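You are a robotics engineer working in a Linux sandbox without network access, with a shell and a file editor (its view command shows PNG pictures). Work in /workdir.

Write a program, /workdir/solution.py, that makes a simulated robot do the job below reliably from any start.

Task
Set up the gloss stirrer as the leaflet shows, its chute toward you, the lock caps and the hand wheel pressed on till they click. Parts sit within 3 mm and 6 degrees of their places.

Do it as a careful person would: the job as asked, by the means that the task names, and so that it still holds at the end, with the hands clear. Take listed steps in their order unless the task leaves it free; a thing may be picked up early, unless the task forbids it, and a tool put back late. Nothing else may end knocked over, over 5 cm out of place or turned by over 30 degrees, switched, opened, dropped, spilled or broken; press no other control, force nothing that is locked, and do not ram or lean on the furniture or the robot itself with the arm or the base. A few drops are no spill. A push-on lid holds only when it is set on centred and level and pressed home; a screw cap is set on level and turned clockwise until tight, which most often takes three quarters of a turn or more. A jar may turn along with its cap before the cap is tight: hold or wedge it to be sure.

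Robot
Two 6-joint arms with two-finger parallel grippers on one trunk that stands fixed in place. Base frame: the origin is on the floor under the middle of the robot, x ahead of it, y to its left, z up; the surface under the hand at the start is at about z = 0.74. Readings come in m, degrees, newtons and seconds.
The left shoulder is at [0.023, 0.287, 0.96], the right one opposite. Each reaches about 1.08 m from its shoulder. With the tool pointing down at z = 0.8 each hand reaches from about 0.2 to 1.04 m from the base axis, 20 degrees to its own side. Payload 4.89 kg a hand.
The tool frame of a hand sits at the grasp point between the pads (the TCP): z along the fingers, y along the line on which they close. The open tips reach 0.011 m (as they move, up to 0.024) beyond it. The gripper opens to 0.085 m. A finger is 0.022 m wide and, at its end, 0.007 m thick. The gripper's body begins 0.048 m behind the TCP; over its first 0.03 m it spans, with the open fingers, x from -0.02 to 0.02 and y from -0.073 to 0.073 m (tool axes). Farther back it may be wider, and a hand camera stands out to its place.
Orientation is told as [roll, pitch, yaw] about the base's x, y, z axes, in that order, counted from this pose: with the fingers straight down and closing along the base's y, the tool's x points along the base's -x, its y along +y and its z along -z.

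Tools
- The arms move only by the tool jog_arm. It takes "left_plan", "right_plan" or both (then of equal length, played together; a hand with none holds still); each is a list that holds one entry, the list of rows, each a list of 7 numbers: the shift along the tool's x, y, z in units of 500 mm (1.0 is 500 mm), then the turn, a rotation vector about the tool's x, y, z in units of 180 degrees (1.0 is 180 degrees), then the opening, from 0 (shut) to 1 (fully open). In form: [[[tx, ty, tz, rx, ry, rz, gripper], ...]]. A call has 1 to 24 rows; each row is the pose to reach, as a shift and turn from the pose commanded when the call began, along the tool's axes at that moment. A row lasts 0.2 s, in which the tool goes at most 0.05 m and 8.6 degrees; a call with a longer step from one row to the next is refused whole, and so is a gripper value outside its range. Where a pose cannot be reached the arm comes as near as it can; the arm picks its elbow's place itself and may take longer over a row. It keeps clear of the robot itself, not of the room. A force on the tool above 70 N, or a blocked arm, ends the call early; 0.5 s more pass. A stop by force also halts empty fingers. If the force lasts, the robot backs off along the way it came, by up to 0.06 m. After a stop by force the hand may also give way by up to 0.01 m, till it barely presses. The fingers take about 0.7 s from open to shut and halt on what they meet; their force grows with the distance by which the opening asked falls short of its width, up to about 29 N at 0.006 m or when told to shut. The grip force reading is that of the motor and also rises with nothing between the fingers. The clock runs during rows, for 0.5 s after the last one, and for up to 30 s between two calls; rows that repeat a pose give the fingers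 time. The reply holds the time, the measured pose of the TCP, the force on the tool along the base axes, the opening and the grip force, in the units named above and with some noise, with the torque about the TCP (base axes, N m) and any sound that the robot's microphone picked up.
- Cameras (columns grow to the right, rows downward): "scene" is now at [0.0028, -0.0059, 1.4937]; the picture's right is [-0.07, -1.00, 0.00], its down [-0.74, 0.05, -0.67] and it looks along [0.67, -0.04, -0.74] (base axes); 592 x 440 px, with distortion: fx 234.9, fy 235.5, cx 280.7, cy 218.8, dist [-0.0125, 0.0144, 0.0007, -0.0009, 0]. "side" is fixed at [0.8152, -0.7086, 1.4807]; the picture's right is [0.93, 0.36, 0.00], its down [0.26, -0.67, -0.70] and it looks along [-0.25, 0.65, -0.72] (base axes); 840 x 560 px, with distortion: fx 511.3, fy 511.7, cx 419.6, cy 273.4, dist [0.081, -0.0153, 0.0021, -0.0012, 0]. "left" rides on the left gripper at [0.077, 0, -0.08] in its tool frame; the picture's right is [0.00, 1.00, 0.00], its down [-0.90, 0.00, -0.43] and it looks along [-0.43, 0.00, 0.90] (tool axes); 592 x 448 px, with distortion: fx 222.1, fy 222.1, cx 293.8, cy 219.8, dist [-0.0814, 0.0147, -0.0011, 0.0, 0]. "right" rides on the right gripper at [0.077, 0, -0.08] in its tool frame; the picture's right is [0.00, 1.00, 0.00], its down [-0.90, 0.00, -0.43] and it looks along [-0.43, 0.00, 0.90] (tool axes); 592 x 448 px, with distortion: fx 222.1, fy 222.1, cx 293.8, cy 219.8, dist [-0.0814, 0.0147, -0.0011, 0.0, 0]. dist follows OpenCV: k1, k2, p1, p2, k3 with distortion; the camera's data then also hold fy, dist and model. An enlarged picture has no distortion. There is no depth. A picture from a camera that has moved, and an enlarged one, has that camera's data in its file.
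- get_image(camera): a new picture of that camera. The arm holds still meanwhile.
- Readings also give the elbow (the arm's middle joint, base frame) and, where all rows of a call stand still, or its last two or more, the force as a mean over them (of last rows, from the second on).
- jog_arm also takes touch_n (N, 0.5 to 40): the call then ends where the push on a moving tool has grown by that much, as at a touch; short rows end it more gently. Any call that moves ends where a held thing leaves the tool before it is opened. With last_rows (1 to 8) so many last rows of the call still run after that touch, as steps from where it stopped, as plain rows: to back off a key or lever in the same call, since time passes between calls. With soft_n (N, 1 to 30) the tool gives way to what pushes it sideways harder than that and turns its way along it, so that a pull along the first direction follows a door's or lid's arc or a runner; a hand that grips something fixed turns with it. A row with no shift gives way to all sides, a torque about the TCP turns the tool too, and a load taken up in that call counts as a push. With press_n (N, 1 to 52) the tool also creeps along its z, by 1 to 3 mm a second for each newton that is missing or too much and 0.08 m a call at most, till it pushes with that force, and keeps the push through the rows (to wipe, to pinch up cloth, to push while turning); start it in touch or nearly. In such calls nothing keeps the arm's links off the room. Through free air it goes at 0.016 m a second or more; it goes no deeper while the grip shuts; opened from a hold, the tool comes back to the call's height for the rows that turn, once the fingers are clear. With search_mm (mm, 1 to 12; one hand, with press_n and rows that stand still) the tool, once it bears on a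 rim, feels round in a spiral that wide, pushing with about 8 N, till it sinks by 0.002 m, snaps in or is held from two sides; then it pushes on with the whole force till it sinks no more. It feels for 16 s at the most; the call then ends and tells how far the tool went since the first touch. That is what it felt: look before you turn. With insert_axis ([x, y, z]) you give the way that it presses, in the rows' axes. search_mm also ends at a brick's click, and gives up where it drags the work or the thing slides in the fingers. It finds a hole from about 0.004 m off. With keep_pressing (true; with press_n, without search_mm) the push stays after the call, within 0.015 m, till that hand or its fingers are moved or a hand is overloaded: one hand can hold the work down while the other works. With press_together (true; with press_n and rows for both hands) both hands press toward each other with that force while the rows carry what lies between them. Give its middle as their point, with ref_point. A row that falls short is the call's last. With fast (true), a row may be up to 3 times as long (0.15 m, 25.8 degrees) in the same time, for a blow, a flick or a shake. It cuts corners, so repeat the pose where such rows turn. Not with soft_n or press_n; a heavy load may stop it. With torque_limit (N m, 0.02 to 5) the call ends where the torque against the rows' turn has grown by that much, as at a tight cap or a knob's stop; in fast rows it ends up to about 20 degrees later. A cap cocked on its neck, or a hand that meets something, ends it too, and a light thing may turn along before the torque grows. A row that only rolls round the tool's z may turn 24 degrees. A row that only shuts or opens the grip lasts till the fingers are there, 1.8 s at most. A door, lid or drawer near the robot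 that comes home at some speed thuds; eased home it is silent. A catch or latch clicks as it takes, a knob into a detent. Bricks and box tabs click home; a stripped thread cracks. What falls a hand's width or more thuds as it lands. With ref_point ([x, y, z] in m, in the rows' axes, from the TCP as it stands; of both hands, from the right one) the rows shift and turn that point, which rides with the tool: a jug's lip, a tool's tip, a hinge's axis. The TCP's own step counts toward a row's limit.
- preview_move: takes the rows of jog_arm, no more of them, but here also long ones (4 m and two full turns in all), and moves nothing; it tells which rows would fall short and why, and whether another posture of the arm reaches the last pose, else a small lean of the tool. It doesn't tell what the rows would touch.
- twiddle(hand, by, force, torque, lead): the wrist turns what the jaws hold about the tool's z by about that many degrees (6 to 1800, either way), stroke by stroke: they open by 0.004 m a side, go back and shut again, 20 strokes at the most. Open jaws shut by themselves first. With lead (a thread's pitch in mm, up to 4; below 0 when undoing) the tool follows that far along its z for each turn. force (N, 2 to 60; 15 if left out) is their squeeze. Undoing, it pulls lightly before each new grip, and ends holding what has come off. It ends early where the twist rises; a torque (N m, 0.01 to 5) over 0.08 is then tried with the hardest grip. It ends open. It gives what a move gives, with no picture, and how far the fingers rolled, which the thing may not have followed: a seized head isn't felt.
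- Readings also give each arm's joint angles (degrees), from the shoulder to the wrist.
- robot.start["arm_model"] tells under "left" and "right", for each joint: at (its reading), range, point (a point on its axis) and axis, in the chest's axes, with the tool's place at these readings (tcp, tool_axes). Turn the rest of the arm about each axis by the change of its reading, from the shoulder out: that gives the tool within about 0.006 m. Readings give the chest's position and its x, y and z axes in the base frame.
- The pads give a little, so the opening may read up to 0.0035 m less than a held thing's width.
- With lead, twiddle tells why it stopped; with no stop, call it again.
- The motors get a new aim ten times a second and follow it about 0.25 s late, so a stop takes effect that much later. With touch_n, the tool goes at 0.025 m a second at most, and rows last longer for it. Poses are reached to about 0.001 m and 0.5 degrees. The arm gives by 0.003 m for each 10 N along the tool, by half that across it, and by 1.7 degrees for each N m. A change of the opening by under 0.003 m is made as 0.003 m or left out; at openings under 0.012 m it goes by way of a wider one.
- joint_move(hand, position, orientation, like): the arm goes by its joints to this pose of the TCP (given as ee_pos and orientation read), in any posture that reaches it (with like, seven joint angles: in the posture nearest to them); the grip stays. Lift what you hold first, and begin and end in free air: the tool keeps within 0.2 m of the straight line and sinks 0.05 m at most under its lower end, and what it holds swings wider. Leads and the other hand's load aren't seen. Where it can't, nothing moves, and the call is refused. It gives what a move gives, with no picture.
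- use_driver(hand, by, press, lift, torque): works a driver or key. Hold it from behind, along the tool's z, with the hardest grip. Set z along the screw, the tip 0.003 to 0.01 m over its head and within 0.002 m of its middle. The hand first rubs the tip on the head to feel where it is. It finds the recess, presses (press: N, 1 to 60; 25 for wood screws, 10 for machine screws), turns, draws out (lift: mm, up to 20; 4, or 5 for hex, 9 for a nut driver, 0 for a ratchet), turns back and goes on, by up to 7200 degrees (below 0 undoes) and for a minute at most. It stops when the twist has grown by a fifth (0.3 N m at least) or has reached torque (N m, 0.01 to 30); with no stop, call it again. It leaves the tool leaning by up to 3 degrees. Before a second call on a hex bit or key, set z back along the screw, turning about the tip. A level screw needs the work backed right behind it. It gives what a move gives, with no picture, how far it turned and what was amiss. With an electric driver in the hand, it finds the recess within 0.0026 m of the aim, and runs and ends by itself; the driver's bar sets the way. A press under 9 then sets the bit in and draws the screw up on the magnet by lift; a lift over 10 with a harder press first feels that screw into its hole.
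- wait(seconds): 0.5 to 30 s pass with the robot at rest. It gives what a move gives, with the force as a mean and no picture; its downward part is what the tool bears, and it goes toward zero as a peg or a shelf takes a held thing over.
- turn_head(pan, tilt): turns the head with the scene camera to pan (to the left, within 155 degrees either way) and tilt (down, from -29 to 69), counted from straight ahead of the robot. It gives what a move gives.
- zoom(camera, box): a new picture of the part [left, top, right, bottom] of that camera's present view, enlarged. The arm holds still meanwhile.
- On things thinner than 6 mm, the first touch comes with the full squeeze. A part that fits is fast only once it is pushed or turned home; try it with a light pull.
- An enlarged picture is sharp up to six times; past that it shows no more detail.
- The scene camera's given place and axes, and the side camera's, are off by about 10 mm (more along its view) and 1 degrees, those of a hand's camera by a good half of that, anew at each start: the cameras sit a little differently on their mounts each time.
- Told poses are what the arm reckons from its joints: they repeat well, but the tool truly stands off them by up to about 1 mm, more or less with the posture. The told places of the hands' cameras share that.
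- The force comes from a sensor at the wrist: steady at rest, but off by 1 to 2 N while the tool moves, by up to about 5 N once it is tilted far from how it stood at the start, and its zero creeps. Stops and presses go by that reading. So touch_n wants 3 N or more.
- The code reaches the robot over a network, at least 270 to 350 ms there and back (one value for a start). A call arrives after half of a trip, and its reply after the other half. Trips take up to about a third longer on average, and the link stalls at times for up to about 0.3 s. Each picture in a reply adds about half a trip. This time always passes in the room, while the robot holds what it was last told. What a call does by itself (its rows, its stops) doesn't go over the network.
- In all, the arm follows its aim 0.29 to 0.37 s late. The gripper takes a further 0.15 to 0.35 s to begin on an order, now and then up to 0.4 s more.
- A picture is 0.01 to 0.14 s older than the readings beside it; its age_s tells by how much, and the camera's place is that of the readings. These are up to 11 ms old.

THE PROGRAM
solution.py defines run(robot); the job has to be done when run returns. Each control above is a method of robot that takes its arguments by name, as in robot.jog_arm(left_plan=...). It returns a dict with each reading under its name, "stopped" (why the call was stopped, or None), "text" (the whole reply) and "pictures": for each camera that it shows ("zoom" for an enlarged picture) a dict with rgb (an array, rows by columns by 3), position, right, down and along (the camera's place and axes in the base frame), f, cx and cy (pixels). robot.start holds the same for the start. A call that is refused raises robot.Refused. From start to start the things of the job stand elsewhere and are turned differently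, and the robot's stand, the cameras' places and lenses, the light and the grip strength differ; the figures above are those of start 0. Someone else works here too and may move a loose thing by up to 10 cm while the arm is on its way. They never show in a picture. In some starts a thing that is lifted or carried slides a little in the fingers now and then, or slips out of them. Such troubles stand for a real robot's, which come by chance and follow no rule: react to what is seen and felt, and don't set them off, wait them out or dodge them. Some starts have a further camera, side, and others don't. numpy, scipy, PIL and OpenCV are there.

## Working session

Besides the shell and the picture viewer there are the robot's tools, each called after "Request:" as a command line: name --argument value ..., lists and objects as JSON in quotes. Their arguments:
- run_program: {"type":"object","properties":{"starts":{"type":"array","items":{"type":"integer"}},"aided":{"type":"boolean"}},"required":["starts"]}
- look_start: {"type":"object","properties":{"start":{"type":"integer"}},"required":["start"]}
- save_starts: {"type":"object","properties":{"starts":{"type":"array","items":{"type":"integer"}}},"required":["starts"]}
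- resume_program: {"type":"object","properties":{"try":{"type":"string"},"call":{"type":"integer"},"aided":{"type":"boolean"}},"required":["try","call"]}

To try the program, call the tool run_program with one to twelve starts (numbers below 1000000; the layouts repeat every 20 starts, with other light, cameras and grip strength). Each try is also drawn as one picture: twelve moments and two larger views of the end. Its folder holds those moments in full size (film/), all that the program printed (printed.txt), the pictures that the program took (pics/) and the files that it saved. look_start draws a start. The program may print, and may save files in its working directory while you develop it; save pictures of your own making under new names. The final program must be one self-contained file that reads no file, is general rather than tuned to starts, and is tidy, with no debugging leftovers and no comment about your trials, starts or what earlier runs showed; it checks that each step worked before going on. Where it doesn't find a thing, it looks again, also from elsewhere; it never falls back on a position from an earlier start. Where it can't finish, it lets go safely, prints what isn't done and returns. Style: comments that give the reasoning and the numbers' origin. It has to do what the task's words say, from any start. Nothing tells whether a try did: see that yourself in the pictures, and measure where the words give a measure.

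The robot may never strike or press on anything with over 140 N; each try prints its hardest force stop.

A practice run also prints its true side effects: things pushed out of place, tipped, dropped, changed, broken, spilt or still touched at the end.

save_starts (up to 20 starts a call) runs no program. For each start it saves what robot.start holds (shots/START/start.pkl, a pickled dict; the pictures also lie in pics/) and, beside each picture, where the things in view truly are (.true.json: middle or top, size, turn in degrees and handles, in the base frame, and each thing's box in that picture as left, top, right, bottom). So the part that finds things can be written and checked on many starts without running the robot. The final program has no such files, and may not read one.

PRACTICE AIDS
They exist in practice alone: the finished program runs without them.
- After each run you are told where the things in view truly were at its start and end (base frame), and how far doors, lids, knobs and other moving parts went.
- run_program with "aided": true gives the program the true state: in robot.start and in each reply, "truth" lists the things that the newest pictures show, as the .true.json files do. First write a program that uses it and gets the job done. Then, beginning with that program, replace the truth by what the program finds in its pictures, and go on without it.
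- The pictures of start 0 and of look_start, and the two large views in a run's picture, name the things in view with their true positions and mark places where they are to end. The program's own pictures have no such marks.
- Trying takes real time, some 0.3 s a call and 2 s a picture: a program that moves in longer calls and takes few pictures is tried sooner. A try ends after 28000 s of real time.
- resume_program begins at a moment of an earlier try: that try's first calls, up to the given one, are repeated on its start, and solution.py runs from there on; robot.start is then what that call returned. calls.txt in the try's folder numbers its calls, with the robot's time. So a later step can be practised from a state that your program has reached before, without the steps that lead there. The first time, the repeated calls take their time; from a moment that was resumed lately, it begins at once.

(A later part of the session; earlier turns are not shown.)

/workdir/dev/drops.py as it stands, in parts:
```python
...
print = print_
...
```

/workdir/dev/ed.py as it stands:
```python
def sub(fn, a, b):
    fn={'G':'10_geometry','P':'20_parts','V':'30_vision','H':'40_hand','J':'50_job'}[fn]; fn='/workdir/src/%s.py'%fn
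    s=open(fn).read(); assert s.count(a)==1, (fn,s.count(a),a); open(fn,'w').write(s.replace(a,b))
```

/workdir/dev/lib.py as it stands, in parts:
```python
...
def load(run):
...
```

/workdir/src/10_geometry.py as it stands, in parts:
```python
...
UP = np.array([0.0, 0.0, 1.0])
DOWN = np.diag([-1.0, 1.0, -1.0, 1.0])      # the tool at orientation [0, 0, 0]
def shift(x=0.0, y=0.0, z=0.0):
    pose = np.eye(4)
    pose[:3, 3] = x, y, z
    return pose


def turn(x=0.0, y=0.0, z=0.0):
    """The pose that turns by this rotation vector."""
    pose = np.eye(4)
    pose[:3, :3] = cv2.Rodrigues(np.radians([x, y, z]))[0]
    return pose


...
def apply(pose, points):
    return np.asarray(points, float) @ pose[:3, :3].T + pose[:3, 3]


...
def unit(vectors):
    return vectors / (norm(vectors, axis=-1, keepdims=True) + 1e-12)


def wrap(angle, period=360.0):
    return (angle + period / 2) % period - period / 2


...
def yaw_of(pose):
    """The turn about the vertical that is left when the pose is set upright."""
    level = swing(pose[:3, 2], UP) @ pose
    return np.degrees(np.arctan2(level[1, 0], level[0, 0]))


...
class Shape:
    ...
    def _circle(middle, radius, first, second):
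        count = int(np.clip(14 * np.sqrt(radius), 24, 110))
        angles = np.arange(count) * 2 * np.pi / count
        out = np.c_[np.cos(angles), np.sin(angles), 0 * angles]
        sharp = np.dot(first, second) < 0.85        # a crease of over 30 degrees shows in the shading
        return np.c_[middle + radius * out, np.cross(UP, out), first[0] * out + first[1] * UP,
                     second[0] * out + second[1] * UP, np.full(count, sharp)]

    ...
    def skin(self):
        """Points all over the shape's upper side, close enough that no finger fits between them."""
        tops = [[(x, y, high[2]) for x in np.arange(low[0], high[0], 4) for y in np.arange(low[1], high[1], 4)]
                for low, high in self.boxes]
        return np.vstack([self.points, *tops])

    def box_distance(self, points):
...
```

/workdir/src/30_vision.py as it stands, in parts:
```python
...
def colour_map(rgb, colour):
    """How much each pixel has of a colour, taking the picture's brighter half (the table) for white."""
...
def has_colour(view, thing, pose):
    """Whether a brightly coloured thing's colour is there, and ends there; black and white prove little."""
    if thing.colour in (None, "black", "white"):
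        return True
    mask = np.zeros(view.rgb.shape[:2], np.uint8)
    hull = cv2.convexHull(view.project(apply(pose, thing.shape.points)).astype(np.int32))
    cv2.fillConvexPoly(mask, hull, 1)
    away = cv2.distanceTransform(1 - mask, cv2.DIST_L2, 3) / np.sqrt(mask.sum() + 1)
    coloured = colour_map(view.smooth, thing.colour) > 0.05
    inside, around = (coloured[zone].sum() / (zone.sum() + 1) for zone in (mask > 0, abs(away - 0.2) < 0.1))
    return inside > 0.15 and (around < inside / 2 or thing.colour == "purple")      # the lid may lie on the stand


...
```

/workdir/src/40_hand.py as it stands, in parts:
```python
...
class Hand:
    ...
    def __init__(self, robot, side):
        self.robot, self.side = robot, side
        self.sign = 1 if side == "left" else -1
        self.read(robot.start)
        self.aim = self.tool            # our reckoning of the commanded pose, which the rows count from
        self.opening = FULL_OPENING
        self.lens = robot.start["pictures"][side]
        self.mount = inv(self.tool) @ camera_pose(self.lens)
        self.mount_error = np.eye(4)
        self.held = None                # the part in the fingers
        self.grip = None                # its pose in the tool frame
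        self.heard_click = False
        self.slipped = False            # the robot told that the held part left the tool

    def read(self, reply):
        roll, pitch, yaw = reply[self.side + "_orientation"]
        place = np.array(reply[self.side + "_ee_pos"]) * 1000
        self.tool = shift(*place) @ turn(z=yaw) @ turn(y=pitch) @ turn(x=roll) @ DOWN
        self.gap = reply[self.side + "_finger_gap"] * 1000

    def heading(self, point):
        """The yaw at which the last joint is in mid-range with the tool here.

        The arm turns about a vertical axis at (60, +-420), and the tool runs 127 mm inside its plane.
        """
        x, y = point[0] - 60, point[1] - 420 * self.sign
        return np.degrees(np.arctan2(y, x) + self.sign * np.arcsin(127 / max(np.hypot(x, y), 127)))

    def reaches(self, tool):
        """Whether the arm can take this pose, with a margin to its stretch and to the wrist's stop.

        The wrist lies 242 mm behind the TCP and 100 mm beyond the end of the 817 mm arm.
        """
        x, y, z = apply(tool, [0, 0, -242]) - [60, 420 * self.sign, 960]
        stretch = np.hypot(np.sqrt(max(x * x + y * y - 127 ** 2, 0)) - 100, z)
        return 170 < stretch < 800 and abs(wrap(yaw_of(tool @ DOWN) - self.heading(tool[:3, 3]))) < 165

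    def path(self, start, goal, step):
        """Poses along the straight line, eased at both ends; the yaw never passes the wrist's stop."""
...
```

```bash
cd /workdir && cat src/50_job.py
```

```text
# ---------------------------------------------------------------- the job

LEANS = (-25, 65)       # the tool's leans, camera up, at which the hand stays off the table


def lean_to_right(grip):
    """By how much the tool has to lean, camera up, to stand a part in this grip upright."""
    return np.degrees(np.arctan2(grip[0, 2], -grip[2, 2]))


def askew(grip):
    return angle_between(grip[:3, 2], -UP) > 20


class Job:
    def __init__(self, robot):
        self.hands = {1: Hand(robot, "left"), -1: Hand(robot, "right")}
        self.hand = self.hands[-1]      # the one at work; the other is parked
        self.stand = Thing("stand", STAND, "purple", (58, 26), period=180)
        self.parts = make_parts()
        self.trays = {1: Thing("bowl tray", BOWL_TRAY), -1: Thing("lid tray", LID_TRAY)}
        self.table = 740.0

    # ------------------------------------------------------------ what is where

    def known(self, but=None):
        if self.hand.held:
            self.hand.held.pose = self.hand.tool @ self.hand.grip
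        return [t for t in (self.stand, *self.trays.values(), *self.parts) if t.pose is not None and t is not but]

    def stack_top(self):
        """The radius and the height of what a part that falls onto the stirrer's middle lands on."""
        bowl, _, lid = self.parts[:3]
        return (68.0, LID_TOP) if lid.fitted else (50.0, 17.3) if bowl.fitted else (0.0, 12.0)

    def floor_at(self, points):
        """The height of the table, the tray, the stand's plate or the stirrer under these points."""
        rise = np.zeros(np.shape(points)[:-1])
        for base, half, height in (*((tray, (133, 123), TRAY_FLOOR) for tray in self.trays.values()),
                                   (self.stand, (69, 99), 12.0)):
            if base.pose is not None:
                rise = np.where((abs(apply(inv(base.pose), points)[..., :2]) < half).all(axis=-1), height, rise)
        if self.stand.pose is not None:
            radius, height = self.stack_top()
            rise = np.where(norm((points - self.stand.centre)[..., :2], axis=-1) < radius, height, rise)
        return self.table + rise

    def clearance(self, tool, shape, part):
        """How near a hand of this shape comes to the table, the other things and the part's outer reaches."""
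        outer = part.shape.skin[norm(part.shape.skin[:, :2], axis=1) > part.width / 2 + 8]
        points = np.vstack([apply(part.pose, outer), *(apply(t.pose, t.shape.skin) for t in self.known(part))])
        points = apply(inv(tool), points[norm(points - tool[:3, 3], axis=1) < 200])
        corners = apply(tool, shape.points)
        return min(shape.box_distance(points).min(initial=99), (corners[:, 2] - self.floor_at(corners)).min())

    # ------------------------------------------------------------ getting about

    def safe_height(self):
        """Above the highest thing, or an upright paddle on its tray, with room for a load that slides down."""
        return max([self.table + 106, *(t.points[:, 2].max() for t in self.known(self.hand.held))]) + 20

    def travel(self, goal):
        """Up, across and down, with the fingers and their load clear of all that stands on the table."""
        hand = self.hand
        if norm((goal - hand.aim)[:2, 3]) < 10 and norm(rotation_of(inv(goal) @ hand.aim)) < 10:
            return hand.move(goal)
        body, path = hand_shape(min(hand.gap, hand.opening), whole=True).points, hand.path(hand.aim, goal, 20)
        if hand.held:
            # A load is carried no higher than need be: over the small parts, and over what is within 110 mm.
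            body = np.vstack([body, apply(hand.grip, hand.held.shape.points[::4])])
            others = np.vstack([t.points[::3] for t in self.known(hand.held)])
            height = -np.inf
            for pose in path:
                corners = apply(pose, body)
                near = norm(corners[:, None, :2] - others[:, :2], axis=2) < 110
                under = np.where(near, others[:, 2], 0).max(axis=1).clip(self.table + 40)
                height = max(height, pose[2, 3] + (under + 20 - corners[:, 2]).max())
        else:
            height = max(self.safe_height() - (body @ pose[2, :3]).min() for pose in path)
        ends = [placed_at(pose, [*pose[:2, 3], max(pose[2, 3], height)]) for pose in (hand.aim, goal)]
        hand.move(*ends, goal)

    def park(self):
        self.travel(shift(450, 450 * self.hand.sign, self.table + 320) @ DOWN)

    def use(self, side):
        if self.hand is not self.hands[side]:
            self.park()
            self.hand = self.hands[side]

    def face(self, point, distance, yaw=0, pitch=0):
        """The tool pose from which the camera sees the point at this distance, well above the fingers."""
        tool = turn(z=yaw) @ turn(y=pitch) @ DOWN
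        sight = tool[:3, :3] @ unit(np.array([-0.17, 0, 1]))
        return placed_at(tool, point - distance * sight - self.hand.camera_at(tool)[:3, 3])

    def look(self, point, radius, but=None):
        return self.hand.look(point, radius, [(t.shape, t.pose) for t in self.known(but)])

    def measure(self, thing, guesses, radius, slack=STEADY):
        """A close look at a thing that should be within radius mm of a guess: its pose, or None.

        The first guess is the expected pose.
        """
        view = self.look(apply(guesses[0], thing.shape.centre), thing.shape.size + radius, thing)
        share, pose = match(view, thing.shape, guesses, radius, slack)
        return pinned(view, thing.shape, pose, guesses[0]) if share > thing.proof else None

    # ------------------------------------------------------------ finding things

    def collides(self, thing, pose):
        """Whether the thing would take up the room of another: then it is that other one that was seen."""
        inner = apply(pose, thing.shape.centre + 0.8 * (thing.shape.points - thing.shape.centre))
        return any(other.shape.contains(apply(inv(other.pose), inner)).mean() > 0.25 for other in self.known(thing))

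    def spot(self, view, thing, area, level, fallen=False):
        """Search an area of this level for the thing, and make sure of it in an enlarged picture."""
        slack = ROUGH if thing is self.stand else LYING if len(thing.rests) > 1 else STEADY

        def recognise(picture, centre, radius, *guesses):
            floor = level if level > self.table + 50 else min(self.floor_at(centre), self.table + 18)
            fits = [match(picture, thing.shape, [*guesses, *resting_poses(thing, centre, floor)], radius, slack, 6)]
            if fallen and fits[0][0] < 0.8:
                fits.append(match_fallen(picture, thing, centre, floor, radius))
            fits = [fit for fit in fits if has_colour(picture, thing, fit[1]) and not self.collides(thing, fit[1])]
            return max(fits, key=lambda fit: fit[0], default=(0, None))

        for place in likely_places(view, thing, level, area):
            share, pose = recognise(view, np.array([*place, level]), 25 if fallen else 15)
            if share > thing.proof - 0.15:
                centre = apply(pose, thing.shape.centre)
                share, pose = recognise(self.look(centre, thing.shape.size + 15, thing), centre, 8, pose)
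                if share > thing.proof:
                    thing.pose = pose
                    return True
        return False

    def find_stand(self):
        self.stand.pose = None
        for x, y in (650, 0), (550, 100), (550, -100), (750, 0):
            middle = np.array([x, y, self.table])
            self.travel(self.face(middle, 380))
            if self.spot(self.look(middle, 260), self.stand, (x - 220, y - 260, x + 220, y + 260), self.table):
                # Of its two like ends, +x is the one away from the robot.
                self.stand.pose = shift(*self.stand.pose[:3, 3]) @ turn(z=wrap(yaw_of(self.stand.pose), 180))
                return
        raise Trouble("the stand is not to be found")

    def calibrate(self):
        """Find how the camera sits on its mount: the stand must show at one place from all sides."""
        hand = self.hand
        for attempt in range(3):
            if attempt or self.stand.pose is None:
                self.find_stand()
            sightings = []
            for distance, yaw, pitch in (340, 0, 0), (300, 70, -15), (260, 0, -30), (300, -70, -15), (260, 0, 0):
                tool = self.face(self.stand.centre, distance, yaw, pitch)
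                if hand.reaches(tool):
                    self.travel(tool)
                    view = hand.look(self.stand.centre, 100)
                    share, pose = match(view, STAND, [self.stand.pose], 35, ROUGH)
                    if share > self.stand.proof:
                        sightings.append((view.told, inv(view.pose) @ pose))
            if len(sightings) > 2:
                error, pose, agreeing = solve_mount(sightings, self.stand.pose)
                log("calibrated", error[:3, 3], rotation_of(error), pose[:3, 3], yaw_of(pose), agreeing, len(sightings))
                if agreeing >= 4 - attempt // 2:
                    hand.mount_error, self.stand.pose, self.table = error, pose, pose[2, 3]
                    return
        raise Trouble(f"the {hand.side} camera does not show the stand clearly")

    def check_stand(self):
        """Measure the stand again, and follow it with all that is fitted if it has been moved."""
        was = self.stand.pose
        pose = self.measure(self.stand, [was], 15)
        for yaw in 0, 40, -40:
            if pose is None:
                self.travel(self.face(self.stand.centre, 380, yaw))
                pose = self.measure(self.stand, [was @ turn(z=wrap(k, 180)) for k in range(0, 180, 2)], 120)
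        if pose is None:
            raise Trouble("the stand is not where it was")
        self.stand.pose = shift(*pose[:2, 3], self.table) @ turn(z=yaw_of(pose))
        for part in self.parts:
            if part.fitted:
                part.pose = self.stand.pose @ inv(was) @ part.pose
        return norm((self.stand.pose - was)[:2, 3]) < 5 and abs(yaw_of(inv(was) @ self.stand.pose)) < 3

    def overlook(self, x, y):
        """A wide picture of the table at this place, counted from the stand, and the area to search in it."""
        middle = self.stand.pose[:3, 3] + [x, y, 0]
        self.travel(self.face(middle, 400))
        far = min(middle[0] + 230, self.stand.pose[0, 3] + 190)     # the leaflet's pictures begin there
        return self.look(middle, 230), (middle[0] - 200, middle[1] - 240, far, middle[1] + 240)

    def survey(self):
        """Find the tray and the parts on this hand's side, to know what the fingers must keep off."""
        side = self.hand.sign
        tray, parts = self.trays[side], [p for p in self.parts if p.side == side and not p.fitted]
        for part in parts:
            part.lose()
        view, area = self.overlook(-50, 290 * side)
        view.blockers = [blocker for blocker in view.blockers if blocker[0] is not tray.shape]
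        guesses = [self.stand.pose @ shift(10, 280 * side) @ turn(z=yaw) for yaw in range(-30, 31, 2)]
        share, pose = match(view, tray.shape, guesses, 110, (0.1, 0.1, 5, 10, 10, 0.5))
        if share > 0.5:
            tray.pose = pose
        for part in parts:
            self.spot(view, part, area, self.table + 2)

    def find(self, part):
        """Look for a part: on its side, then where it went missing, then all over the table."""
        self.use(part.side)
        self.survey()
        places = [(x, y * side) for side in (part.side, -part.side)
                  for x, y in ((-120, 0), (-200, 200), (-120, 460), (60, 180), (60, 420), (-300, 50))]
        if part.missed_at is not None:
            places.insert(0, (part.missed_at - self.stand.centre)[:2])
        for x, y in places:
            if part.pose is not None:
                break
            if abs(y) > 120:
                self.use(1 if y > 0 else -1)
            view, area = self.overlook(x, y)
            if not self.spot(view, part, area, self.table + 2, fallen=True) and np.hypot(x, y) < 200:
                middle = self.stand.centre[:2]
                self.spot(view, part, (*middle - 100, *middle + 100), self.table + LID_TOP, fallen=True)
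        if part.pose is None:
            raise Trouble(f"the {part.name} is not to be found")

    # ------------------------------------------------------------ taking a part

    @staticmethod
    def grasps(part):
        """Tool orientations that close across the part's axis, each with its drawback."""
        axis, tilt = part.pose[:3, 2], tilt_of(part.pose)
        if tilt < 45:
            for hold in part.holds:
                yaw = wrap(hold + (yaw_of(part.pose) if part.period else 0))
                # On the stand the tool has the yaw that it has against the part, if that is not round.
                later = wrap(hold, part.period) if part.period else 0
                yield swing(UP, axis) @ turn(z=yaw) @ DOWN, (yaw / 90) ** 2 + (later / 90) ** 2
        if tilt < 25:
            return
        for lean, bearing in [(0, 0), *product((12, 25), range(0, 360, 30))]:
            along = (turn(z=bearing) @ turn(y=lean) @ DOWN)[:3, 2]
            across = np.cross(axis, along)
            if norm(across) < 0.15:
                continue
            for sign in 1, -1:
                tool = np.eye(4)
                y = sign * unit(across)
                tool[:3, :3] = np.c_[np.cross(y, along), y, along]
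                lean_needed = lean_to_right(inv(tool) @ part.pose)
                left_over = abs(lean_needed - np.clip(lean_needed, *LEANS))
                yield tool, abs(y[2]) * 3 + abs(lean_needed) / 60 + min(left_over, 30) / 15 + left_over / 60

    def plan_grasp(self, part):
        """The tool pose and the opening that leave most room: 4 mm is all the room that counts."""
        best = -np.inf, None, None
        waist = apply(part.pose, [0, 0, part.waist])
        shut = hand_shape(part.width, whole=True)
        opened = {spare: hand_shape(part.width + spare, whole=True) for spare in (14, 7)}
        for tool, drawback in sorted(self.grasps(part), key=lambda grasp: grasp[1]):
            # A part that is gripped askew is not fitted from this grip, so the fingers may reach well round it.
            deepest, offsets = (10, [0, -5, 5]) if askew(inv(tool) @ part.pose) else (part.depth, [0])
            least = 2 if tilt_of(part.pose) < 155 else 0
            for depth, aside, spare in product(np.arange(deepest, least - 0.1, -2), offsets, opened):
                cost = drawback + 0.4 * (deepest - depth) + 0.1 * abs(aside) + 0.1 * (14 - spare)
                pose = placed_at(tool, waist) @ shift(aside, 0, depth - finger_reach(part.width))
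                if 8 - cost > best[0] and self.hand.reaches(pose):
                    room = min(self.clearance(pose, shape, part) for shape in (shut, opened[spare]))
                    merit = 2 * min(room, 4) - cost - 10 * (room < 0.5)
                    if merit > best[0]:
                        best = merit, pose, part.width + spare
        if best[1] is None:
            raise Trouble(f"the {part.name} is out of reach")
        log("grasp merit", best[0], "opening", best[2], "tool", best[1][:3, 3].round(1), rotation_of(best[1] @ DOWN).round())
        return best[1:]

    def hover(self, part):
        """Bring the open fingers over the part and measure it from there. Returns the grasp."""
        for _ in range(6):
            if part.pose is None:
                self.find(part)
            offset = part.centre[1] - self.stand.centre[1]
            self.use(part.side if abs(offset) < 120 else 1 if offset > 0 else -1)
            planned, self.hand.opening = self.plan_grasp(part)
            above = part.points[:, 2].max() + 45 + finger_reach(self.hand.opening) - planned[2, 3]
            self.travel(planned @ shift(z=-above))
            floor = self.floor_at(part.centre)
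            level = shift(*part.pose[:2, 3], floor) @ turn(z=yaw_of(part.pose))
            guesses = [level, part.pose] if norm(level - part.pose) < 3 else [part.pose]
            pose = self.measure(part, guesses + resting_poses(part, part.centre, floor), 15, LYING)
            if pose is None:
                part.lose()
                continue
            part.pose = pose
            tool, self.hand.opening = self.plan_grasp(part)
            if norm((planned - tool)[:3, 3]) < 9 and norm(rotation_of(inv(planned) @ tool)) < 35:
                self.hand.move(tool @ shift(z=15 - above))
                return tool
        raise Trouble(f"the {part.name} is not seen clearly enough to grip it")

    def pick(self, part):
        tool = self.hover(part)
        hand, opening = self.hand, self.hand.opening
        if hand.feel(tool):
            if hand.tool[2, 3] - tool[2, 3] > 2.5:
                raise Trouble(f"the fingers met something on the way down to the {part.name}")
            hand.move(shift(z=1) @ hand.tool)
        hand.set_opening(0)
        if not part.width - 5 < hand.gap < part.width + 3:
            hand.set_opening(max(opening, hand.gap + 8))
            raise Trouble(f"the fingers missed the {part.name}")
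        grip = inv(hand.tool) @ part.pose
        hand.slipped = False
        hand.held, hand.grip = part, shift(y=-apply(grip, [0, 0, part.waist])[1]) @ grip    # the jaws centre it
        hand.move(shift(z=25) @ hand.aim, step=12)

    def check_grip(self):
        """Measure how the part sits in the fingers now: it may slide, pivot between the pads or spin."""
        hand, part = self.hand, self.hand.held
        waist = shift(*apply(hand.grip, [0, 0, part.waist]))
        grips = [waist @ turn(y=pivot) @ inv(waist) @ hand.grip for pivot in (0, -6, 6, -13, 13, -22, 22)]
        if part.period:
            grips += [hand.grip @ turn(z=spin) for spin in range(-18, 19, 3)]
        pose = self.measure(part, [hand.tool @ grip for grip in grips], 16, HELD)
        if pose is not None:
            hand.grip = inv(hand.tool) @ pose
        return pose is not None

    def release(self):
        hand = self.hand
        hand.held.pose = hand.tool @ hand.grip
        width, hand.held = hand.held.width, None
        hand.set_opening(width + 10)
        hand.move(hand.aim @ shift(z=-12), shift(z=55) @ hand.aim @ shift(z=-12), step=15)

    def put_down(self):
        """Set the held part on a free spot, as upright as the wrist allows; a tray keeps it from rolling away."""
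        hand, part = self.hand, self.hand.held
        self.check_grip()
        lean = np.clip(lean_to_right(hand.grip), *LEANS)
        shape = hand_shape(FULL_OPENING, whole=True)
        others = np.vstack([t.points for t in self.known(part)])
        places = [apply(self.stand.pose, [-200, y * hand.sign, 0]) for y in (0, 80, 160, 240)]
        if self.trays[hand.sign].pose is not None:
            places += [apply(self.trays[hand.sign].pose, [x, y, 0]) for x in (10, 45, -30) for y in (0, -35, 35)]
        options = []
        for place in places:
            place[2] = self.floor_at(place)
            # Leaning sideways, fingers inward, keeps the wrist's links high above the table.
            yaw = hand.heading(place) + 90 * hand.sign if abs(lean) > 20 else 0
            tool = turn(z=yaw) @ DOWN @ turn(y=lean)
            points = apply(tool @ hand.grip, part.shape.points)
            tool = placed_at(tool, place - [*points[:, :2].mean(axis=0), points[:, 2].min()])
            room = min(norm(others[:, :2] - place[:2], axis=1).min() - part.shape.size, 60)
            if hand.reaches(tool):
                merit = room + 3 * min(self.clearance(shift(z=10) @ tool, shape, part), 10)
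                options.append((merit + 40 * (place[2] > self.table), tool))
        if not options:
            raise Trouble(f"there is no place within reach to put the {part.name} down")
        tool = max(options, key=lambda option: option[0])[1]
        self.travel(shift(z=25) @ tool)
        hand.feel(shift(z=-5) @ tool, step=2)
        self.release()

    # ------------------------------------------------------------ fitting a part

    def seat_of(self, part):
        """Where the held part belongs, at the turn that asks least of the wrist."""
        goal = self.stand.pose @ part.seat
        yaw = yaw_of(goal @ inv(self.hand.grip) @ DOWN)
        return goal @ turn(z=(wrap(yaw, part.period) if part.period else 0) - yaw)

    def sight_seat(self, part):
        """Measure the seat from straight above, where neither the part hides it nor its height matters."""
        hand = self.hand
        for _ in range(3):
            goal = self.seat_of(part)
            tool = shift(z=self.safe_height() - goal[2, 3]) @ goal @ inv(hand.grip)
            self.travel(shift(*(goal - hand.camera_at(tool))[:2, 3]) @ tool)
            if part.port:
                view = hand.look(apply(goal, part.port.centre), 20)
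                share, pose = match(view, part.port, [goal], 5, (0.02, 0.02, 0.02, 3, 3, 0.02))
                if share > 0.7:
                    return pose
            if self.check_stand():
                break
        return self.seat_of(part)

    def insert(self, part):
        """Lower the held part onto its seat and let go. Returns the seat as it was measured."""
        hand = self.hand
        goal = self.sight_seat(part)

        def tool_for(height):
            return shift(z=height) @ goal @ inv(hand.grip)

        def height():
            return (hand.tool @ hand.grip)[2, 3] - goal[2, 3]

        if not self.check_grip():
            raise Trouble(f"the {part.name} does not sit in the fingers as it should")
        hand.move(tool_for(max(height(), self.safe_height() - goal[2, 3])), tool_for(part.entry + 25), step=25)
        hand.feel(tool_for(part.entry + 6))
        self.check_grip()
        hand.move(tool_for(part.entry + 4), step=5)
        hand.feel(tool_for(-3), step=2)
        log("touch at", height())
        if height() > 2:        # it rubs on a chamfer, bears on a rim, or has slid down in the fingers
            self.check_grip()
        if height() > 2:
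            hand.feel(tool_for(-3), force=10, step=1.5)
            log("firm push", height())
        if height() > 2:
            hand.press(10, search_mm=3)
            log("after search", height())
        if height() > 4:
            hand.move(tool_for(part.entry + 8), step=8)
            raise Trouble(f"the {part.name} did not go on")
        if part.press:
            for force in 8, 12, 16, 20, 25:
                if not hand.heard_click and height() > -3:
                    hand.press(force)
                    log("after press", force, height())
        self.release()
        return goal

    def press_home(self, part):
        """Press on the part's top with shut fingers, for a grip that slid before the part clicked."""
        hand = self.hand
        tool = shift(*(apply(part.pose, part.press) + finger_reach(0) * UP)) @ DOWN
        hand.set_opening(0)
        hand.move(placed_at(tool, [*tool[:2, 3], hand.aim[2, 3]]), shift(z=10) @ tool, step=15)
        hand.feel(shift(z=-4) @ tool, step=2)
        for force in 25, 35, 45:
            if not hand.heard_click:
                hand.press(force)
        hand.move(shift(z=45) @ tool, step=15)

    def sits_right(self, part, goal):
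        """Look whether the part is on its seat, from another side if it does not show from here."""
        pose = self.measure(part, [goal], 10)
        for yaw in 50, -50:
            if pose is None:
                self.travel(self.face(apply(goal, part.shape.centre), 200, yaw, -15))
                pose = self.measure(part, [goal], 10, LYING)
        if pose is None:
            part.lose()
            return False
        part.pose = pose
        if norm((pose - goal)[:2, 3]) > 2:      # the stand may have given way
            self.check_stand()
            goal = placed_at(goal, (self.stand.pose @ part.seat)[:3, 3])
        off = inv(goal) @ pose
        log("seated", off[:3, 3], tilt_of(pose), yaw_of(pose))
        return norm(off[:3, 3]) < 2.5 and tilt_of(off) < 4 and (not part.period or abs(yaw_of(off)) < 5)

    def back_off(self):
        """After a mishap: make sure of what is in the fingers, and go up into free air."""
        hand = self.hand
        hand.set_opening(hand.opening)      # gives fingers that have lost their load the time to shut
        if hand.held and (hand.slipped or hand.gap < hand.held.width - 5):
            part, hand.held = hand.held, None
            part.pose = hand.tool @ hand.grip
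            part.lose()
            if hand.gap > 2:        # they have caught it again somewhere: let it bear on something first
                hand.feel(placed_at(hand.aim, [*hand.aim[:2, 3], self.table + 30]))
                hand.set_opening(part.width + 10)
        hand.move(shift(z=max(self.table + 200 - hand.tool[2, 3], 0)) @ hand.tool, step=20)

    def fit(self, part):
        failures = 0        # in a row with the same grip
        for _ in range(12):
            try:
                if failures:
                    self.back_off()
                if not self.hand.held:
                    failures = 0
                    self.pick(part)
                if failures > 1 or askew(self.hand.grip):
                    self.put_down()
                    continue
                self.hand.heard_click = False
                goal = self.insert(part)
                if not self.sits_right(part, goal):
                    raise Trouble(f"the {part.name} does not sit right")
                if part.press and not self.hand.heard_click:
                    self.press_home(part)
                    if not (self.hand.heard_click and self.sits_right(part, goal)):
                        raise Trouble(f"the {part.name} did not click")
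                part.fitted = True
                return
            except Trouble as trouble:
                print(f"Trying again, as {trouble}.")
                failures += 1
        raise Trouble(f"the {part.name} could not be fitted")

    def work(self):
        for side in 1, -1:
            self.use(side)
            self.calibrate()
            self.survey()
        for part in self.parts:
            self.fit(part)

    def leave(self):
        """Put down whatever is still held, and take the hand away."""
        for _ in range(2):
            try:
                if self.hand.held:
                    self.back_off()
                if self.hand.held:
                    self.put_down()
                return self.park()
            except Trouble as trouble:
                print(f"While clearing up, {trouble}.")


def log(*a):
    pass


def run(robot):
    job = Job(robot)
    try:
        job.work()
    except Trouble as trouble:
        print(f"Giving up, as {trouble}.")
    job.leave()
    undone = [part.name for part in job.parts if not part.fitted]
    print("Not fitted: " + ", ".join(undone) + "." if undone else "The stirrer is set up.")
```

```bash
cd /workdir && cat dev/hook.py dev/drops.py dev/ed.py dev/lib.py dev/show.py dev/sum.sh dev/dsum.sh; ls runs | tail -30; ls dev
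```

```text
# ======== development hook
import pickle as _pk, time as _tm, os as _os
np.set_printoptions(suppress=True, precision=2, linewidth=220, legacy='1.25')
_LOG = open('log.txt', 'w'); _N = [0]; _VIEWS = []; _CALL = [0]
_NAMES = {id(v): k for k, v in list(globals().items()) if isinstance(v, Shape)}
_NAMES.update({id(v.core): v_ + '_core' for v_, v in (('LID', LID), ('PADDLE', PADDLE), ('WHEEL', WHEEL))})
def log(*a):
    _LOG.write(' '.join(str(round(float(x), 2) if isinstance(x, (float, np.floating)) else x) for x in a) + '\n'); _LOG.flush()
def print_(*a):
    log('PRINT', *a)
_match = match
def match(view, shape, guesses, radius, slack, finalists=3):
    t = _tm.time(); q, P = _match(view, shape, guesses, radius, slack, finalists); _N[0] += 1
    im = np.ascontiguousarray(view.rgb[..., ::-1]).astype(np.uint8)
    pts, px, n, found = view.trace(shape, P, 2)
    for a, e, f in zip(view.project(apply(P, pts)), px, found):
        cv2.circle(im, tuple(np.round(a * 16).astype(int).tolist()), 16, (0, 255, 0) if f and norm(a - e) < 1.3 else (0, 0, 255), -1, cv2.LINE_AA, 4)
    cv2.putText(im, '%d %s %.2f' % (_N[0], _NAMES.get(id(shape)), q), (2, 22), 0, 0.8, (0, 255, 255), 2, cv2.LINE_AA)
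    cv2.imwrite('m%03d.jpg' % _N[0], im)
    _VIEWS.append(dict(n=_N[0], name=_NAMES.get(id(shape)), png=view.__dict__.setdefault('_png', cv2.imencode('.png', view.rgb.astype(np.uint8))[1]), f=view.f, middle=view.middle, told=view.told, pose=view.pose,
                       blockers=[(_NAMES.get(id(s)) or s.boxes, p) for s, p in view.blockers], guess=guesses[0], fit=P, q=q, radius=radius, slack=slack))
    d = apply(P, shape.centre) - apply(guesses[0], shape.centre)
    log(' m%d' % _N[0], _NAMES.get(id(shape)), q, P[:3, 3].round(1), 'tilt %.1f yaw %.1f' % (tilt_of(P), yaw_of(P)), 'd', d.round(2), '%.1fs' % (_tm.time() - t))
    return q, P
class _R:
    def __init__(s, r): s.r = r; s.start = r.start; s.Refused = r.Refused
    def __getattr__(s, k):
        f = getattr(s.r, k)
        def g(**kw):
            o = f(**kw); _CALL[0] += 1
            opts = {a: b for a, b in kw.items() if not a.endswith('plan') and a not in ('box', 'camera')}
            extra = [l for l in o['text'].split('\n') if l and not l.startswith(('time_s', 'left_', 'right_', 'chest', 'head pan', 'left joints', 'right joints'))]
            if k == 'jog_arm':
                sd = 'left' if 'left_plan' in kw else 'right'
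                if opts or o['stopped'] or 'heard' in o['text'] or len(kw[sd + '_plan'][0]) == 3:
                    log('  c%d' % _CALL[0], 't%.0f' % o['time_s'], opts, np.array(o[sd + '_ee_pos']) * 1000, 'F', o[sd + '_force'], 'gap %.1f' % (o[sd + '_finger_gap'] * 1000), ' | '.join(extra)[:260])
            if k == 'zoom' and 'truth' in o:
                for t in o['truth']:
                    key = t['name'], tuple(np.round(np.array(t.get('centre', [0, 0, 0])) * 250))
                    if key not in _SEEN and _STATE.get('lost') and _STATE['lost'].split()[-1] in t['name'] and 'tray' not in t['name']:
                        _SEEN.add(key); log('TRUTH', t['name'], np.array(t['centre']) * 1000, 'tilt', t.get('tilt'))
            return o
        return g
_SEEN = set(); _STATE = {}
def _wrap(name):
    f = getattr(Job, name)
    def g(self, *a, **k):
        log(name, *[getattr(x, 'name', '') for x in a], 'c%d' % _CALL[0])
        if name == 'find': _STATE['lost'] = a[0].name
        if name == 'insert': _STATE['lost'] = None
        try: return f(self, *a, **k)
        except Trouble as t: log('TROUBLE in', name, t); raise
    setattr(Job, name, g)
for _n in ('pick', 'insert', 'put_down', 'find', 'survey', 'back_off', 'press_home'): _wrap(_n)
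_pinned = pinned
def pinned(view, shape, pose, expected):
    P = _pinned(view, shape, pose, expected)
    if P is pose: log('    NOT PINNED')
    else: log('    pinned by', (P - pose)[:3, 3].round(2), 'to', P[:3, 3].round(2))
    return P
_run = run
def run(robot):
    _STATE['rng'] = np.random.default_rng(int(robot.start['pictures']['left']['rgb'].sum()))
    try: _run(_R(robot))
    except Exception as e:
        import traceback, builtins; log(traceback.format_exc()); builtins.print('CRASH', repr(e)[:200])
    finally: _pk.dump(_VIEWS, open('views.pkl', 'wb'))


# ======== development only: emulate a slip of each part, once, somewhere on its way
_DROP = {}
_play = Hand.play
def _dplay(self, poses, **options):
    part = self.held
    if part is not None and not options and (DROP_ONLY is None or part.name.split()[-1] in DROP_ONLY):
        left = _DROP.setdefault(part.name, _STATE['rng'].uniform(*DROP_RANGE))
        prev = self.aim
        for i, p in enumerate(poses):
            left -= norm((p - prev)[:3, 3]); prev = p
            if left < 0 and _DROP[part.name] < 1e6:
                _DROP[part.name] = 1e9
                if i: _play(self, poses[:i])
                self.opening = self.gap + 7
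                _play(self, poses[i:i + 2] + poses[i:i + 2][-1:] * 2)
                self.opening = 0
                log('DROP', part.name, (self.tool @ self.grip)[:3, 3].round())
                self.slipped = True
                return 'emulated: the held thing left the tool'
        _DROP[part.name] = left
    return _play(self, poses, **options)
Hand.play = _dplay
_fit = Job.fit
def _dfit(self, part):
    try: _fit(self, part); log('FITTED', part.name)
    except Trouble as t:
        log('FAILED', part.name, t); self.leave()
Job.fit = _dfit
print = print_
DROP_ONLY, DROP_RANGE = None, (10, 560)
def sub(fn, a, b):
    fn={'G':'10_geometry','P':'20_parts','V':'30_vision','H':'40_hand','J':'50_job'}[fn]; fn='/workdir/src/%s.py'%fn
    s=open(fn).read(); assert s.count(a)==1, (fn,s.count(a),a); open(fn,'w').write(s.replace(a,b))
import glob,pickle,time,os
exec(''.join(open(f).read() for f in sorted(glob.glob('/workdir/src/*.py'))))
np.set_printoptions(suppress=True,precision=2,linewidth=200,legacy='1.25')
def draw(v,shape,pose,txt='',sc=1):
    im=cv2.resize(np.ascontiguousarray(v.rgb[...,::-1]).astype(np.uint8),None,fx=sc,fy=sc,interpolation=cv2.INTER_CUBIC)
    if pose is not None:
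        pts,px,n,found=v.trace(shape,pose,2); uv=v.project(apply(pose,pts))
        for q,e,f in zip(uv,px,found):
            cv2.circle(im,tuple(np.round(((q+.5)*sc-.5)*16).astype(int).tolist()),14,(0,255,0) if f and norm(q-e)<1.2 else (0,0,255),-1,cv2.LINE_AA,4)
    cv2.putText(im,txt,(2,16),0,0.6,(0,255,255),1,cv2.LINE_AA)
    return im
def tiles(ims,cols,fn,sc=1):
    ims=[cv2.resize(i,None,fx=sc,fy=sc,interpolation=cv2.INTER_AREA) for i in ims]
    while len(ims)%cols: ims.append(np.zeros_like(ims[0]))
    cv2.imwrite(fn,np.vstack([np.hstack(ims[i:i+cols]) for i in range(0,len(ims),cols)]))

LID_core,PADDLE_core,WHEEL_core=LID.core,PADDLE.core,WHEEL.core
def load(run):
    d=sorted(glob.glob('/workdir/runs/'+run+'*'))[-1]; out={}
    for r in pickle.load(open(d+'/views.pkl','rb')):
        T=r['told']
        v=View(dict(rgb=cv2.imdecode(r['png'],1),f=r['f'],cx=r['middle'][0],cy=r['middle'][1],position=T[:3,3]/1000,right=T[:3,0],down=T[:3,1],along=T[:3,2]),inv(T)@r['pose'],
               [(globals()[s] if isinstance(s,str) else Shape(boxes=s),p) for s,p in r['blockers']])
        r['v']=v; r['shape']=globals().get(r['name']); out[r['n']]=r
    return out
import sys,glob,cv2,numpy as np
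d=sorted(glob.glob('/workdir/runs/'+sys.argv[1]+'*'))[-1]; sc=float(sys.argv[2]); ns=[]
for a in sys.argv[3:]:
    if '-' in a: x,y=a.split('-'); ns+=range(int(x),int(y)+1)
    else: ns.append(int(a))
ims=[cv2.resize(cv2.imread(d+'/m%03d.jpg'%n),None,fx=sc,fy=sc,interpolation=cv2.INTER_AREA) for n in ns]
cols=min(len(ims),int(1800/ims[0].shape[1]))
while len(ims)%cols: ims.append(np.zeros_like(ims[0]))
cv2.imwrite('/tmp/a.png',np.vstack([np.hstack(ims[i:i+cols]) for i in range(0,len(ims),cols)]))
#!/bin/bash
# brief digest of a run's log
for d in /workdir/runs/$1*; do echo "== $(basename $d)"; grep -E '^(pick|put_down|find|back_off|press_home|TROUBLE|touch|after|seated)|heard|NOT PINNED' $d/log.txt | sed -E 's/^ +c[0-9]+ .*(heard: [a-z ,]+).*/<\1>/; s/^pick /\n/; s/ +/ /g; s/after //; s/touch at/T/' | tr '\n' ';' | sed 's/;;/\n/g' | cut -c1-${2:-420}; echo; done
#!/bin/bash
for d in /workdir/runs/$1*; do echo "== $(basename $d)"; grep -E '^(DROP|FITTED|FAILED|PRINT|TRUTH|put_down|Traceback)' $d/log.txt | sed -E 's/PRINT Trying again, as //; s/the (left|right) hand did not get where it should: /!/; /!emulated/d; s/ +/ /g; s/\. / /g; s/TRUTH [a-z ]+/@/; s/; the commanded.*//' | uniq -c | sed -E 's/^ +1 //; s/^ +([0-9]+) /\1x /' | tr '\n' ';' | sed -E 's/;(DROP)/\n\1/g' | cut -c1-${2:-420}; echo; done
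008_start129
008_start154
008_start175
008_start196
008_start211
008_start22
008_start43
008_start65
008_start86
009_start0
010_start0
011_start22
011_start26
011_start34
012_start22
012_start23
012_start25
012_start26
013_start21
013_start24
013_start27
013_start28
013_start29
013_start31
013_start35
013_start36
015_start20
015_start30
015_start32
015_start33
base.py
drops.py
dsum.sh
e1.py
e2.py
e3.py
e4.py
ed.py
hook.py
lib.py
meas.py
meas2.py
meas3.py
meas4.py
show.py
sum.sh
t1.py
t2.py
t3.py
t4.py
t5.py
t6.py
t7.py
t8.py
t9.py
tile.py
vis0.py
```

View /workdir/start0/pics/000_scene.png

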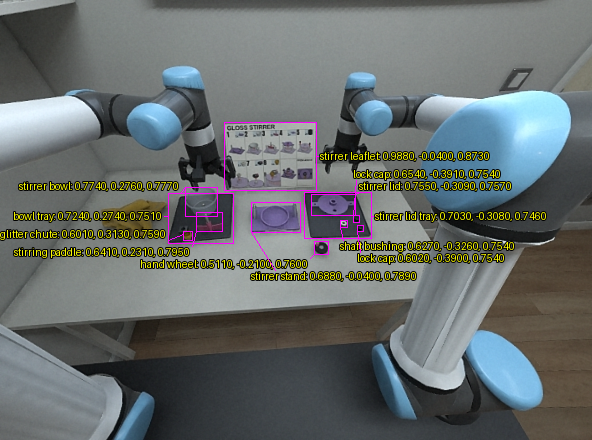

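View /workdir/start0/pics/000_side.png

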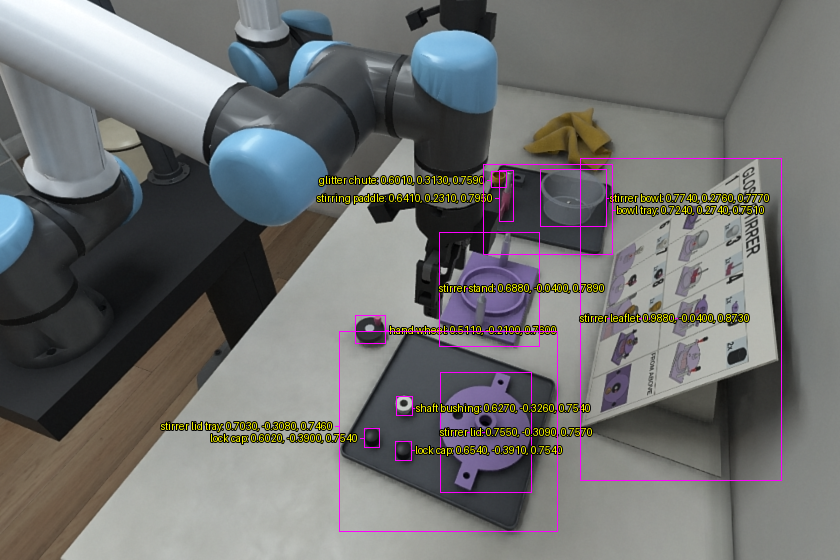

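```bash
cd /workdir && ls shots | tr '\n' ' '; python3 - <<'E'
import pickle,glob,numpy as np
np.set_printoptions(suppress=True,precision=4,linewidth=200)
for i,f in enumerate(sorted(glob.glob('shots/*/start.pkl'))):
    s=pickle.load(open(f,'rb')); m=s['arm_model']
    if i==0:
        print([k for k in s]); print(m['left'])
    js=m['left']['joints'] if 'joints' in m['left'] else None
    print(f, s.get('chest position') or s.get('chest_position'), js and [js[0]['point'],js[1]['point'][2]], m['right']['joints'][0]['point'] if js else '')
E
```

```text
0 1 10 11 12 13 14 15 16 17 18 19 2 3 4 5 6 7 8 9 ['stopped', 'text', 'time_s', 'left_ee_pos', 'left_orientation', 'left_force', 'left_ft_torque', 'left_finger_gap', 'left_grasp_force', 'left_joint angles', 'left_elbow', 'right_ee_pos', 'right_orientation', 'right_force', 'right_ft_torque', 'right_finger_gap', 'right_grasp_force', 'right_joint angles', 'right_elbow', 'chest position', 'chest axes', 'head pan, tilt', 'pictures', 'arm_model']
{'at': [15.52, 7.17, 0.0, 94.92, 102.11, 89.98, 15.55], 'range': [[-170.0, 170.0], [-95.0, 112.0], [0.0, 0.0], [2.0, 164.0], [-66.0, 273.0], [-170.0, 170.0], [-175.0, 175.0]], 'point': [[0.06, 0.42, 0.0], [0.0231, 0.287, 0.0], [0.0231, 0.287, 0.0], [0.1093, 0.3991, 0.4217], [0.4786, 0.2965, 0.3396], [0.4446, 0.1741, 0.3396], [0.541, 0.1473, 0.2396]], 'axis': [[0.0, 0.0, -1.0], [0.2676, 0.9635, 0.0], [0.0, 0.0, 0.0], [0.2676, 0.9635, 0.0], [-0.2676, -0.9635, 0.0], [0.9635, -0.2676, 0.0003], [-0.0002, 0.0004, 1.0]], 'slides': [False, False, False, False, False, False, False], 'tcp': [0.541, 0.1473, 0.0975], 'tool_axes': [[-1.0, -0.0005, -0.0002], [-0.0005, 1.0, -0.0004], [0.0002, -0.0004, -1.0]]}
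shots/0/start.pkl [0.0, -0.0001, 0.9601] None 
shots/1/start.pkl [0.0, 0.0001, 0.96] None 
shots/10/start.pkl [0.0001, 0.0001, 0.9601] None 
shots/11/start.pkl [-0.0002, 0.0001, 0.96] None 
shots/12/start.pkl [-0.0001, -0.0001, 0.96] None 
shots/13/start.pkl [0.0002, 0.0, 0.9599] None 
shots/14/start.pkl [-0.0001, 0.0, 0.9602] None 
shots/15/start.pkl [0.0, -0.0001, 0.96] None 
shots/16/start.pkl [-0.0002, -0.0001, 0.9597] None 
shots/17/start.pkl [-0.0001, 0.0, 0.9602] None 
shots/18/start.pkl [-0.0001, -0.0, 0.9599] None 
shots/19/start.pkl [0.0, -0.0001, 0.96] None 
shots/2/start.pkl [0.0, 0.0002, 0.96] None 
shots/3/start.pkl [-0.0001, -0.0001, 0.96] None 
shots/4/start.pkl [0.0001, 0.0, 0.96] None 
shots/5/start.pkl [-0.0001, 0.0, 0.9601] None 
shots/6/start.pkl [-0.0003, -0.0001, 0.9599] None 
shots/7/start.pkl [-0.0001, 0.0, 0.96] None 
shots/8/start.pkl [-0.0, -0.0, 0.96] None 
shots/9/start.pkl [-0.0, 0.0, 0.9601] None 
```

```bash
cd /workdir && rm -rf /tmp/src_v2 && cp -r src /tmp/src_v2 && python3 - <<'E'
exec(open('dev/ed.py').read())

# ---- skin
sub('G','''        """Points all over the shape's upper side, close enough that no finger fits between them."""
        tops = [[(x, y, high[2]) for x in np.arange(low[0], high[0], 4) for y in np.arange(low[1], high[1], 4)]
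                for low, high in self.boxes]
        return np.vstack([self.points, *tops])
''','''        """Points all over the shape, close enough that no finger fits between them."""
        patches = [[(x, y, high[2]) for x in np.arange(low[0], high[0], 4) for y in np.arange(low[1], high[1], 4)]
                   for low, high in self.boxes]
        for origin, profile in self.turned:
            for a, b in zip(profile, profile[1:]):
                for radius, z in np.linspace(a, b, int(norm(b - a) / 6) + 2)[1:-1]:
                    patches.append(self._circle(origin + z * UP, radius, (0, 1), (0, 1))[:, :3])
        return np.vstack([self.points, *patches])
''')

# ---- colour
sub('V','''    """Whether a brightly coloured thing's colour is there, and ends there; black and white prove little."""
    if thing.colour in (None, "black", "white"):
        return True
''','''    """Whether the thing's colour is there, and ends there."""
    if not thing.colour:
        return True
''')
sub('V','''    coloured = colour_map(view.smooth, thing.colour) > 0.05
    inside, around = (coloured[zone].sum() / (zone.sum() + 1) for zone in (mask > 0, abs(away - 0.2) < 0.1))
    return inside > 0.15 and (around < inside / 2 or thing.colour == "purple")      # the lid may lie on the stand
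''','''    zones = mask > 0, abs(away - 0.2) < 0.1
    if not all(zone.any() for zone in zones):
        return False
    if thing.colour in ("black", "white"):      # black shows even on the dark tray; white may match the table
        inside, around = (np.median(view.smooth[zone]) for zone in zones)
        return inside < 0.9 * around if thing.colour == "black" else inside > 0.75 * around
    inside, around = ((colour_map(view.smooth, thing.colour)[zone] > 0.05).mean() for zone in zones)
    return inside > 0.15 and (around < inside / 2 or thing.colour == "purple")      # the lid may lie on the stand
''')

# ---- reach
sub('H','''        self.read(robot.start)
''','''        self.shoulder = np.add(robot.start["chest position"], robot.start["arm_model"][side]["point"][0]) * 1000
        self.read(robot.start)
''')
sub('H','''        """The yaw at which the last joint is in mid-range with the tool here.

        The arm turns about a vertical axis at (60, +-420), and the tool runs 127 mm inside its plane.
        """
        x, y = point[0] - 60, point[1] - 420 * self.sign
        return np.degrees(np.arctan2(y, x) + self.sign * np.arcsin(127 / max(np.hypot(x, y), 127)))

    def reaches(self, tool):
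        """Whether the arm can take this pose, with a margin to its stretch and to the wrist's stop.

        The wrist lies 242 mm behind the TCP and 100 mm beyond the end of the 817 mm arm.
        """
        x, y, z = apply(tool, [0, 0, -242]) - [60, 420 * self.sign, 960]
        stretch = np.hypot(np.sqrt(max(x * x + y * y - 127 ** 2, 0)) - 100, z)
        return 170 < stretch < 800 and abs(wrap(yaw_of(tool @ DOWN) - self.heading(tool[:3, 3]))) < 165

''','''        """The yaw of the arm's plane with the wrist here, at which the last joint is in mid-range.

        By the arm's model, the wrist runs 127 mm inside the plane through the first joint's axis.
        """
        x, y, _ = point - self.shoulder
        return np.degrees(np.arctan2(y, x) + self.sign * np.arcsin(127 / max(np.hypot(x, y), 127)))

    def stretch(self, tool):
        """How far the arm has to stretch for this pose; straight, it is 817 mm long.

        By the arm's model, the wrist lies 242 mm behind the TCP, on a link of 100 mm square to the tool.
        """
        wrist = apply(tool, [0, 0, -242])
        plane = turn(z=self.heading(wrist))[:3, [0, 2]]
        ahead, up = tool[:3, 2] @ plane
        return norm((wrist - self.shoulder) @ plane - 100 * unit(np.array([-up, ahead])))

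    def reaches(self, tool):
        """Whether the arm can take this pose, with a margin to its stretch and to the last joint's stop."""
        twist = wrap(yaw_of(tool @ DOWN) - self.heading(tool[:3, 3]))
        return 170 < self.stretch(tool) < 803 and abs(twist) < 165

    def drawn_in(self, tool):
        """The pose, brought nearer to the shoulder at the same height if the arm is too short for it."""
        inward = shift(*5 * unit((self.shoulder - tool[:3, 3])[:2]))
        for _ in range(50):
            if self.stretch(tool) > 800:
                tool = inward @ tool
        return tool

''')
E
python3 - <<'E'
import pickle,numpy as np
np.set_printoptions(suppress=True,precision=2)
s=pickle.load(open('/workdir/shots/0/start.pkl','rb')); m=s['arm_model']['left']
P=np.array(m['point'])*1000; A=np.array(m['axis']); n=A[1]
print((P-P[0])@n, (np.array(m['tcp'])*1000-P[0])@n)
Q=P-np.outer((P-P[0])@n,n)
print([np.linalg.norm(Q[i+1]-Q[i]) for i in range(6)], np.linalg.norm(np.array(m['tcp'])*1000-P[6]))
E
```

```text
[   0.   -138.02 -138.02   -6.94   -6.97 -134.01 -134.03] -134.03085000000004
[np.float64(0.03849245195317821), np.float64(0.0), np.float64(425.0246638148361), np.float64(391.98170757647597), np.float64(0.008770839205316478), np.float64(141.4609464373037)] 142.1
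```

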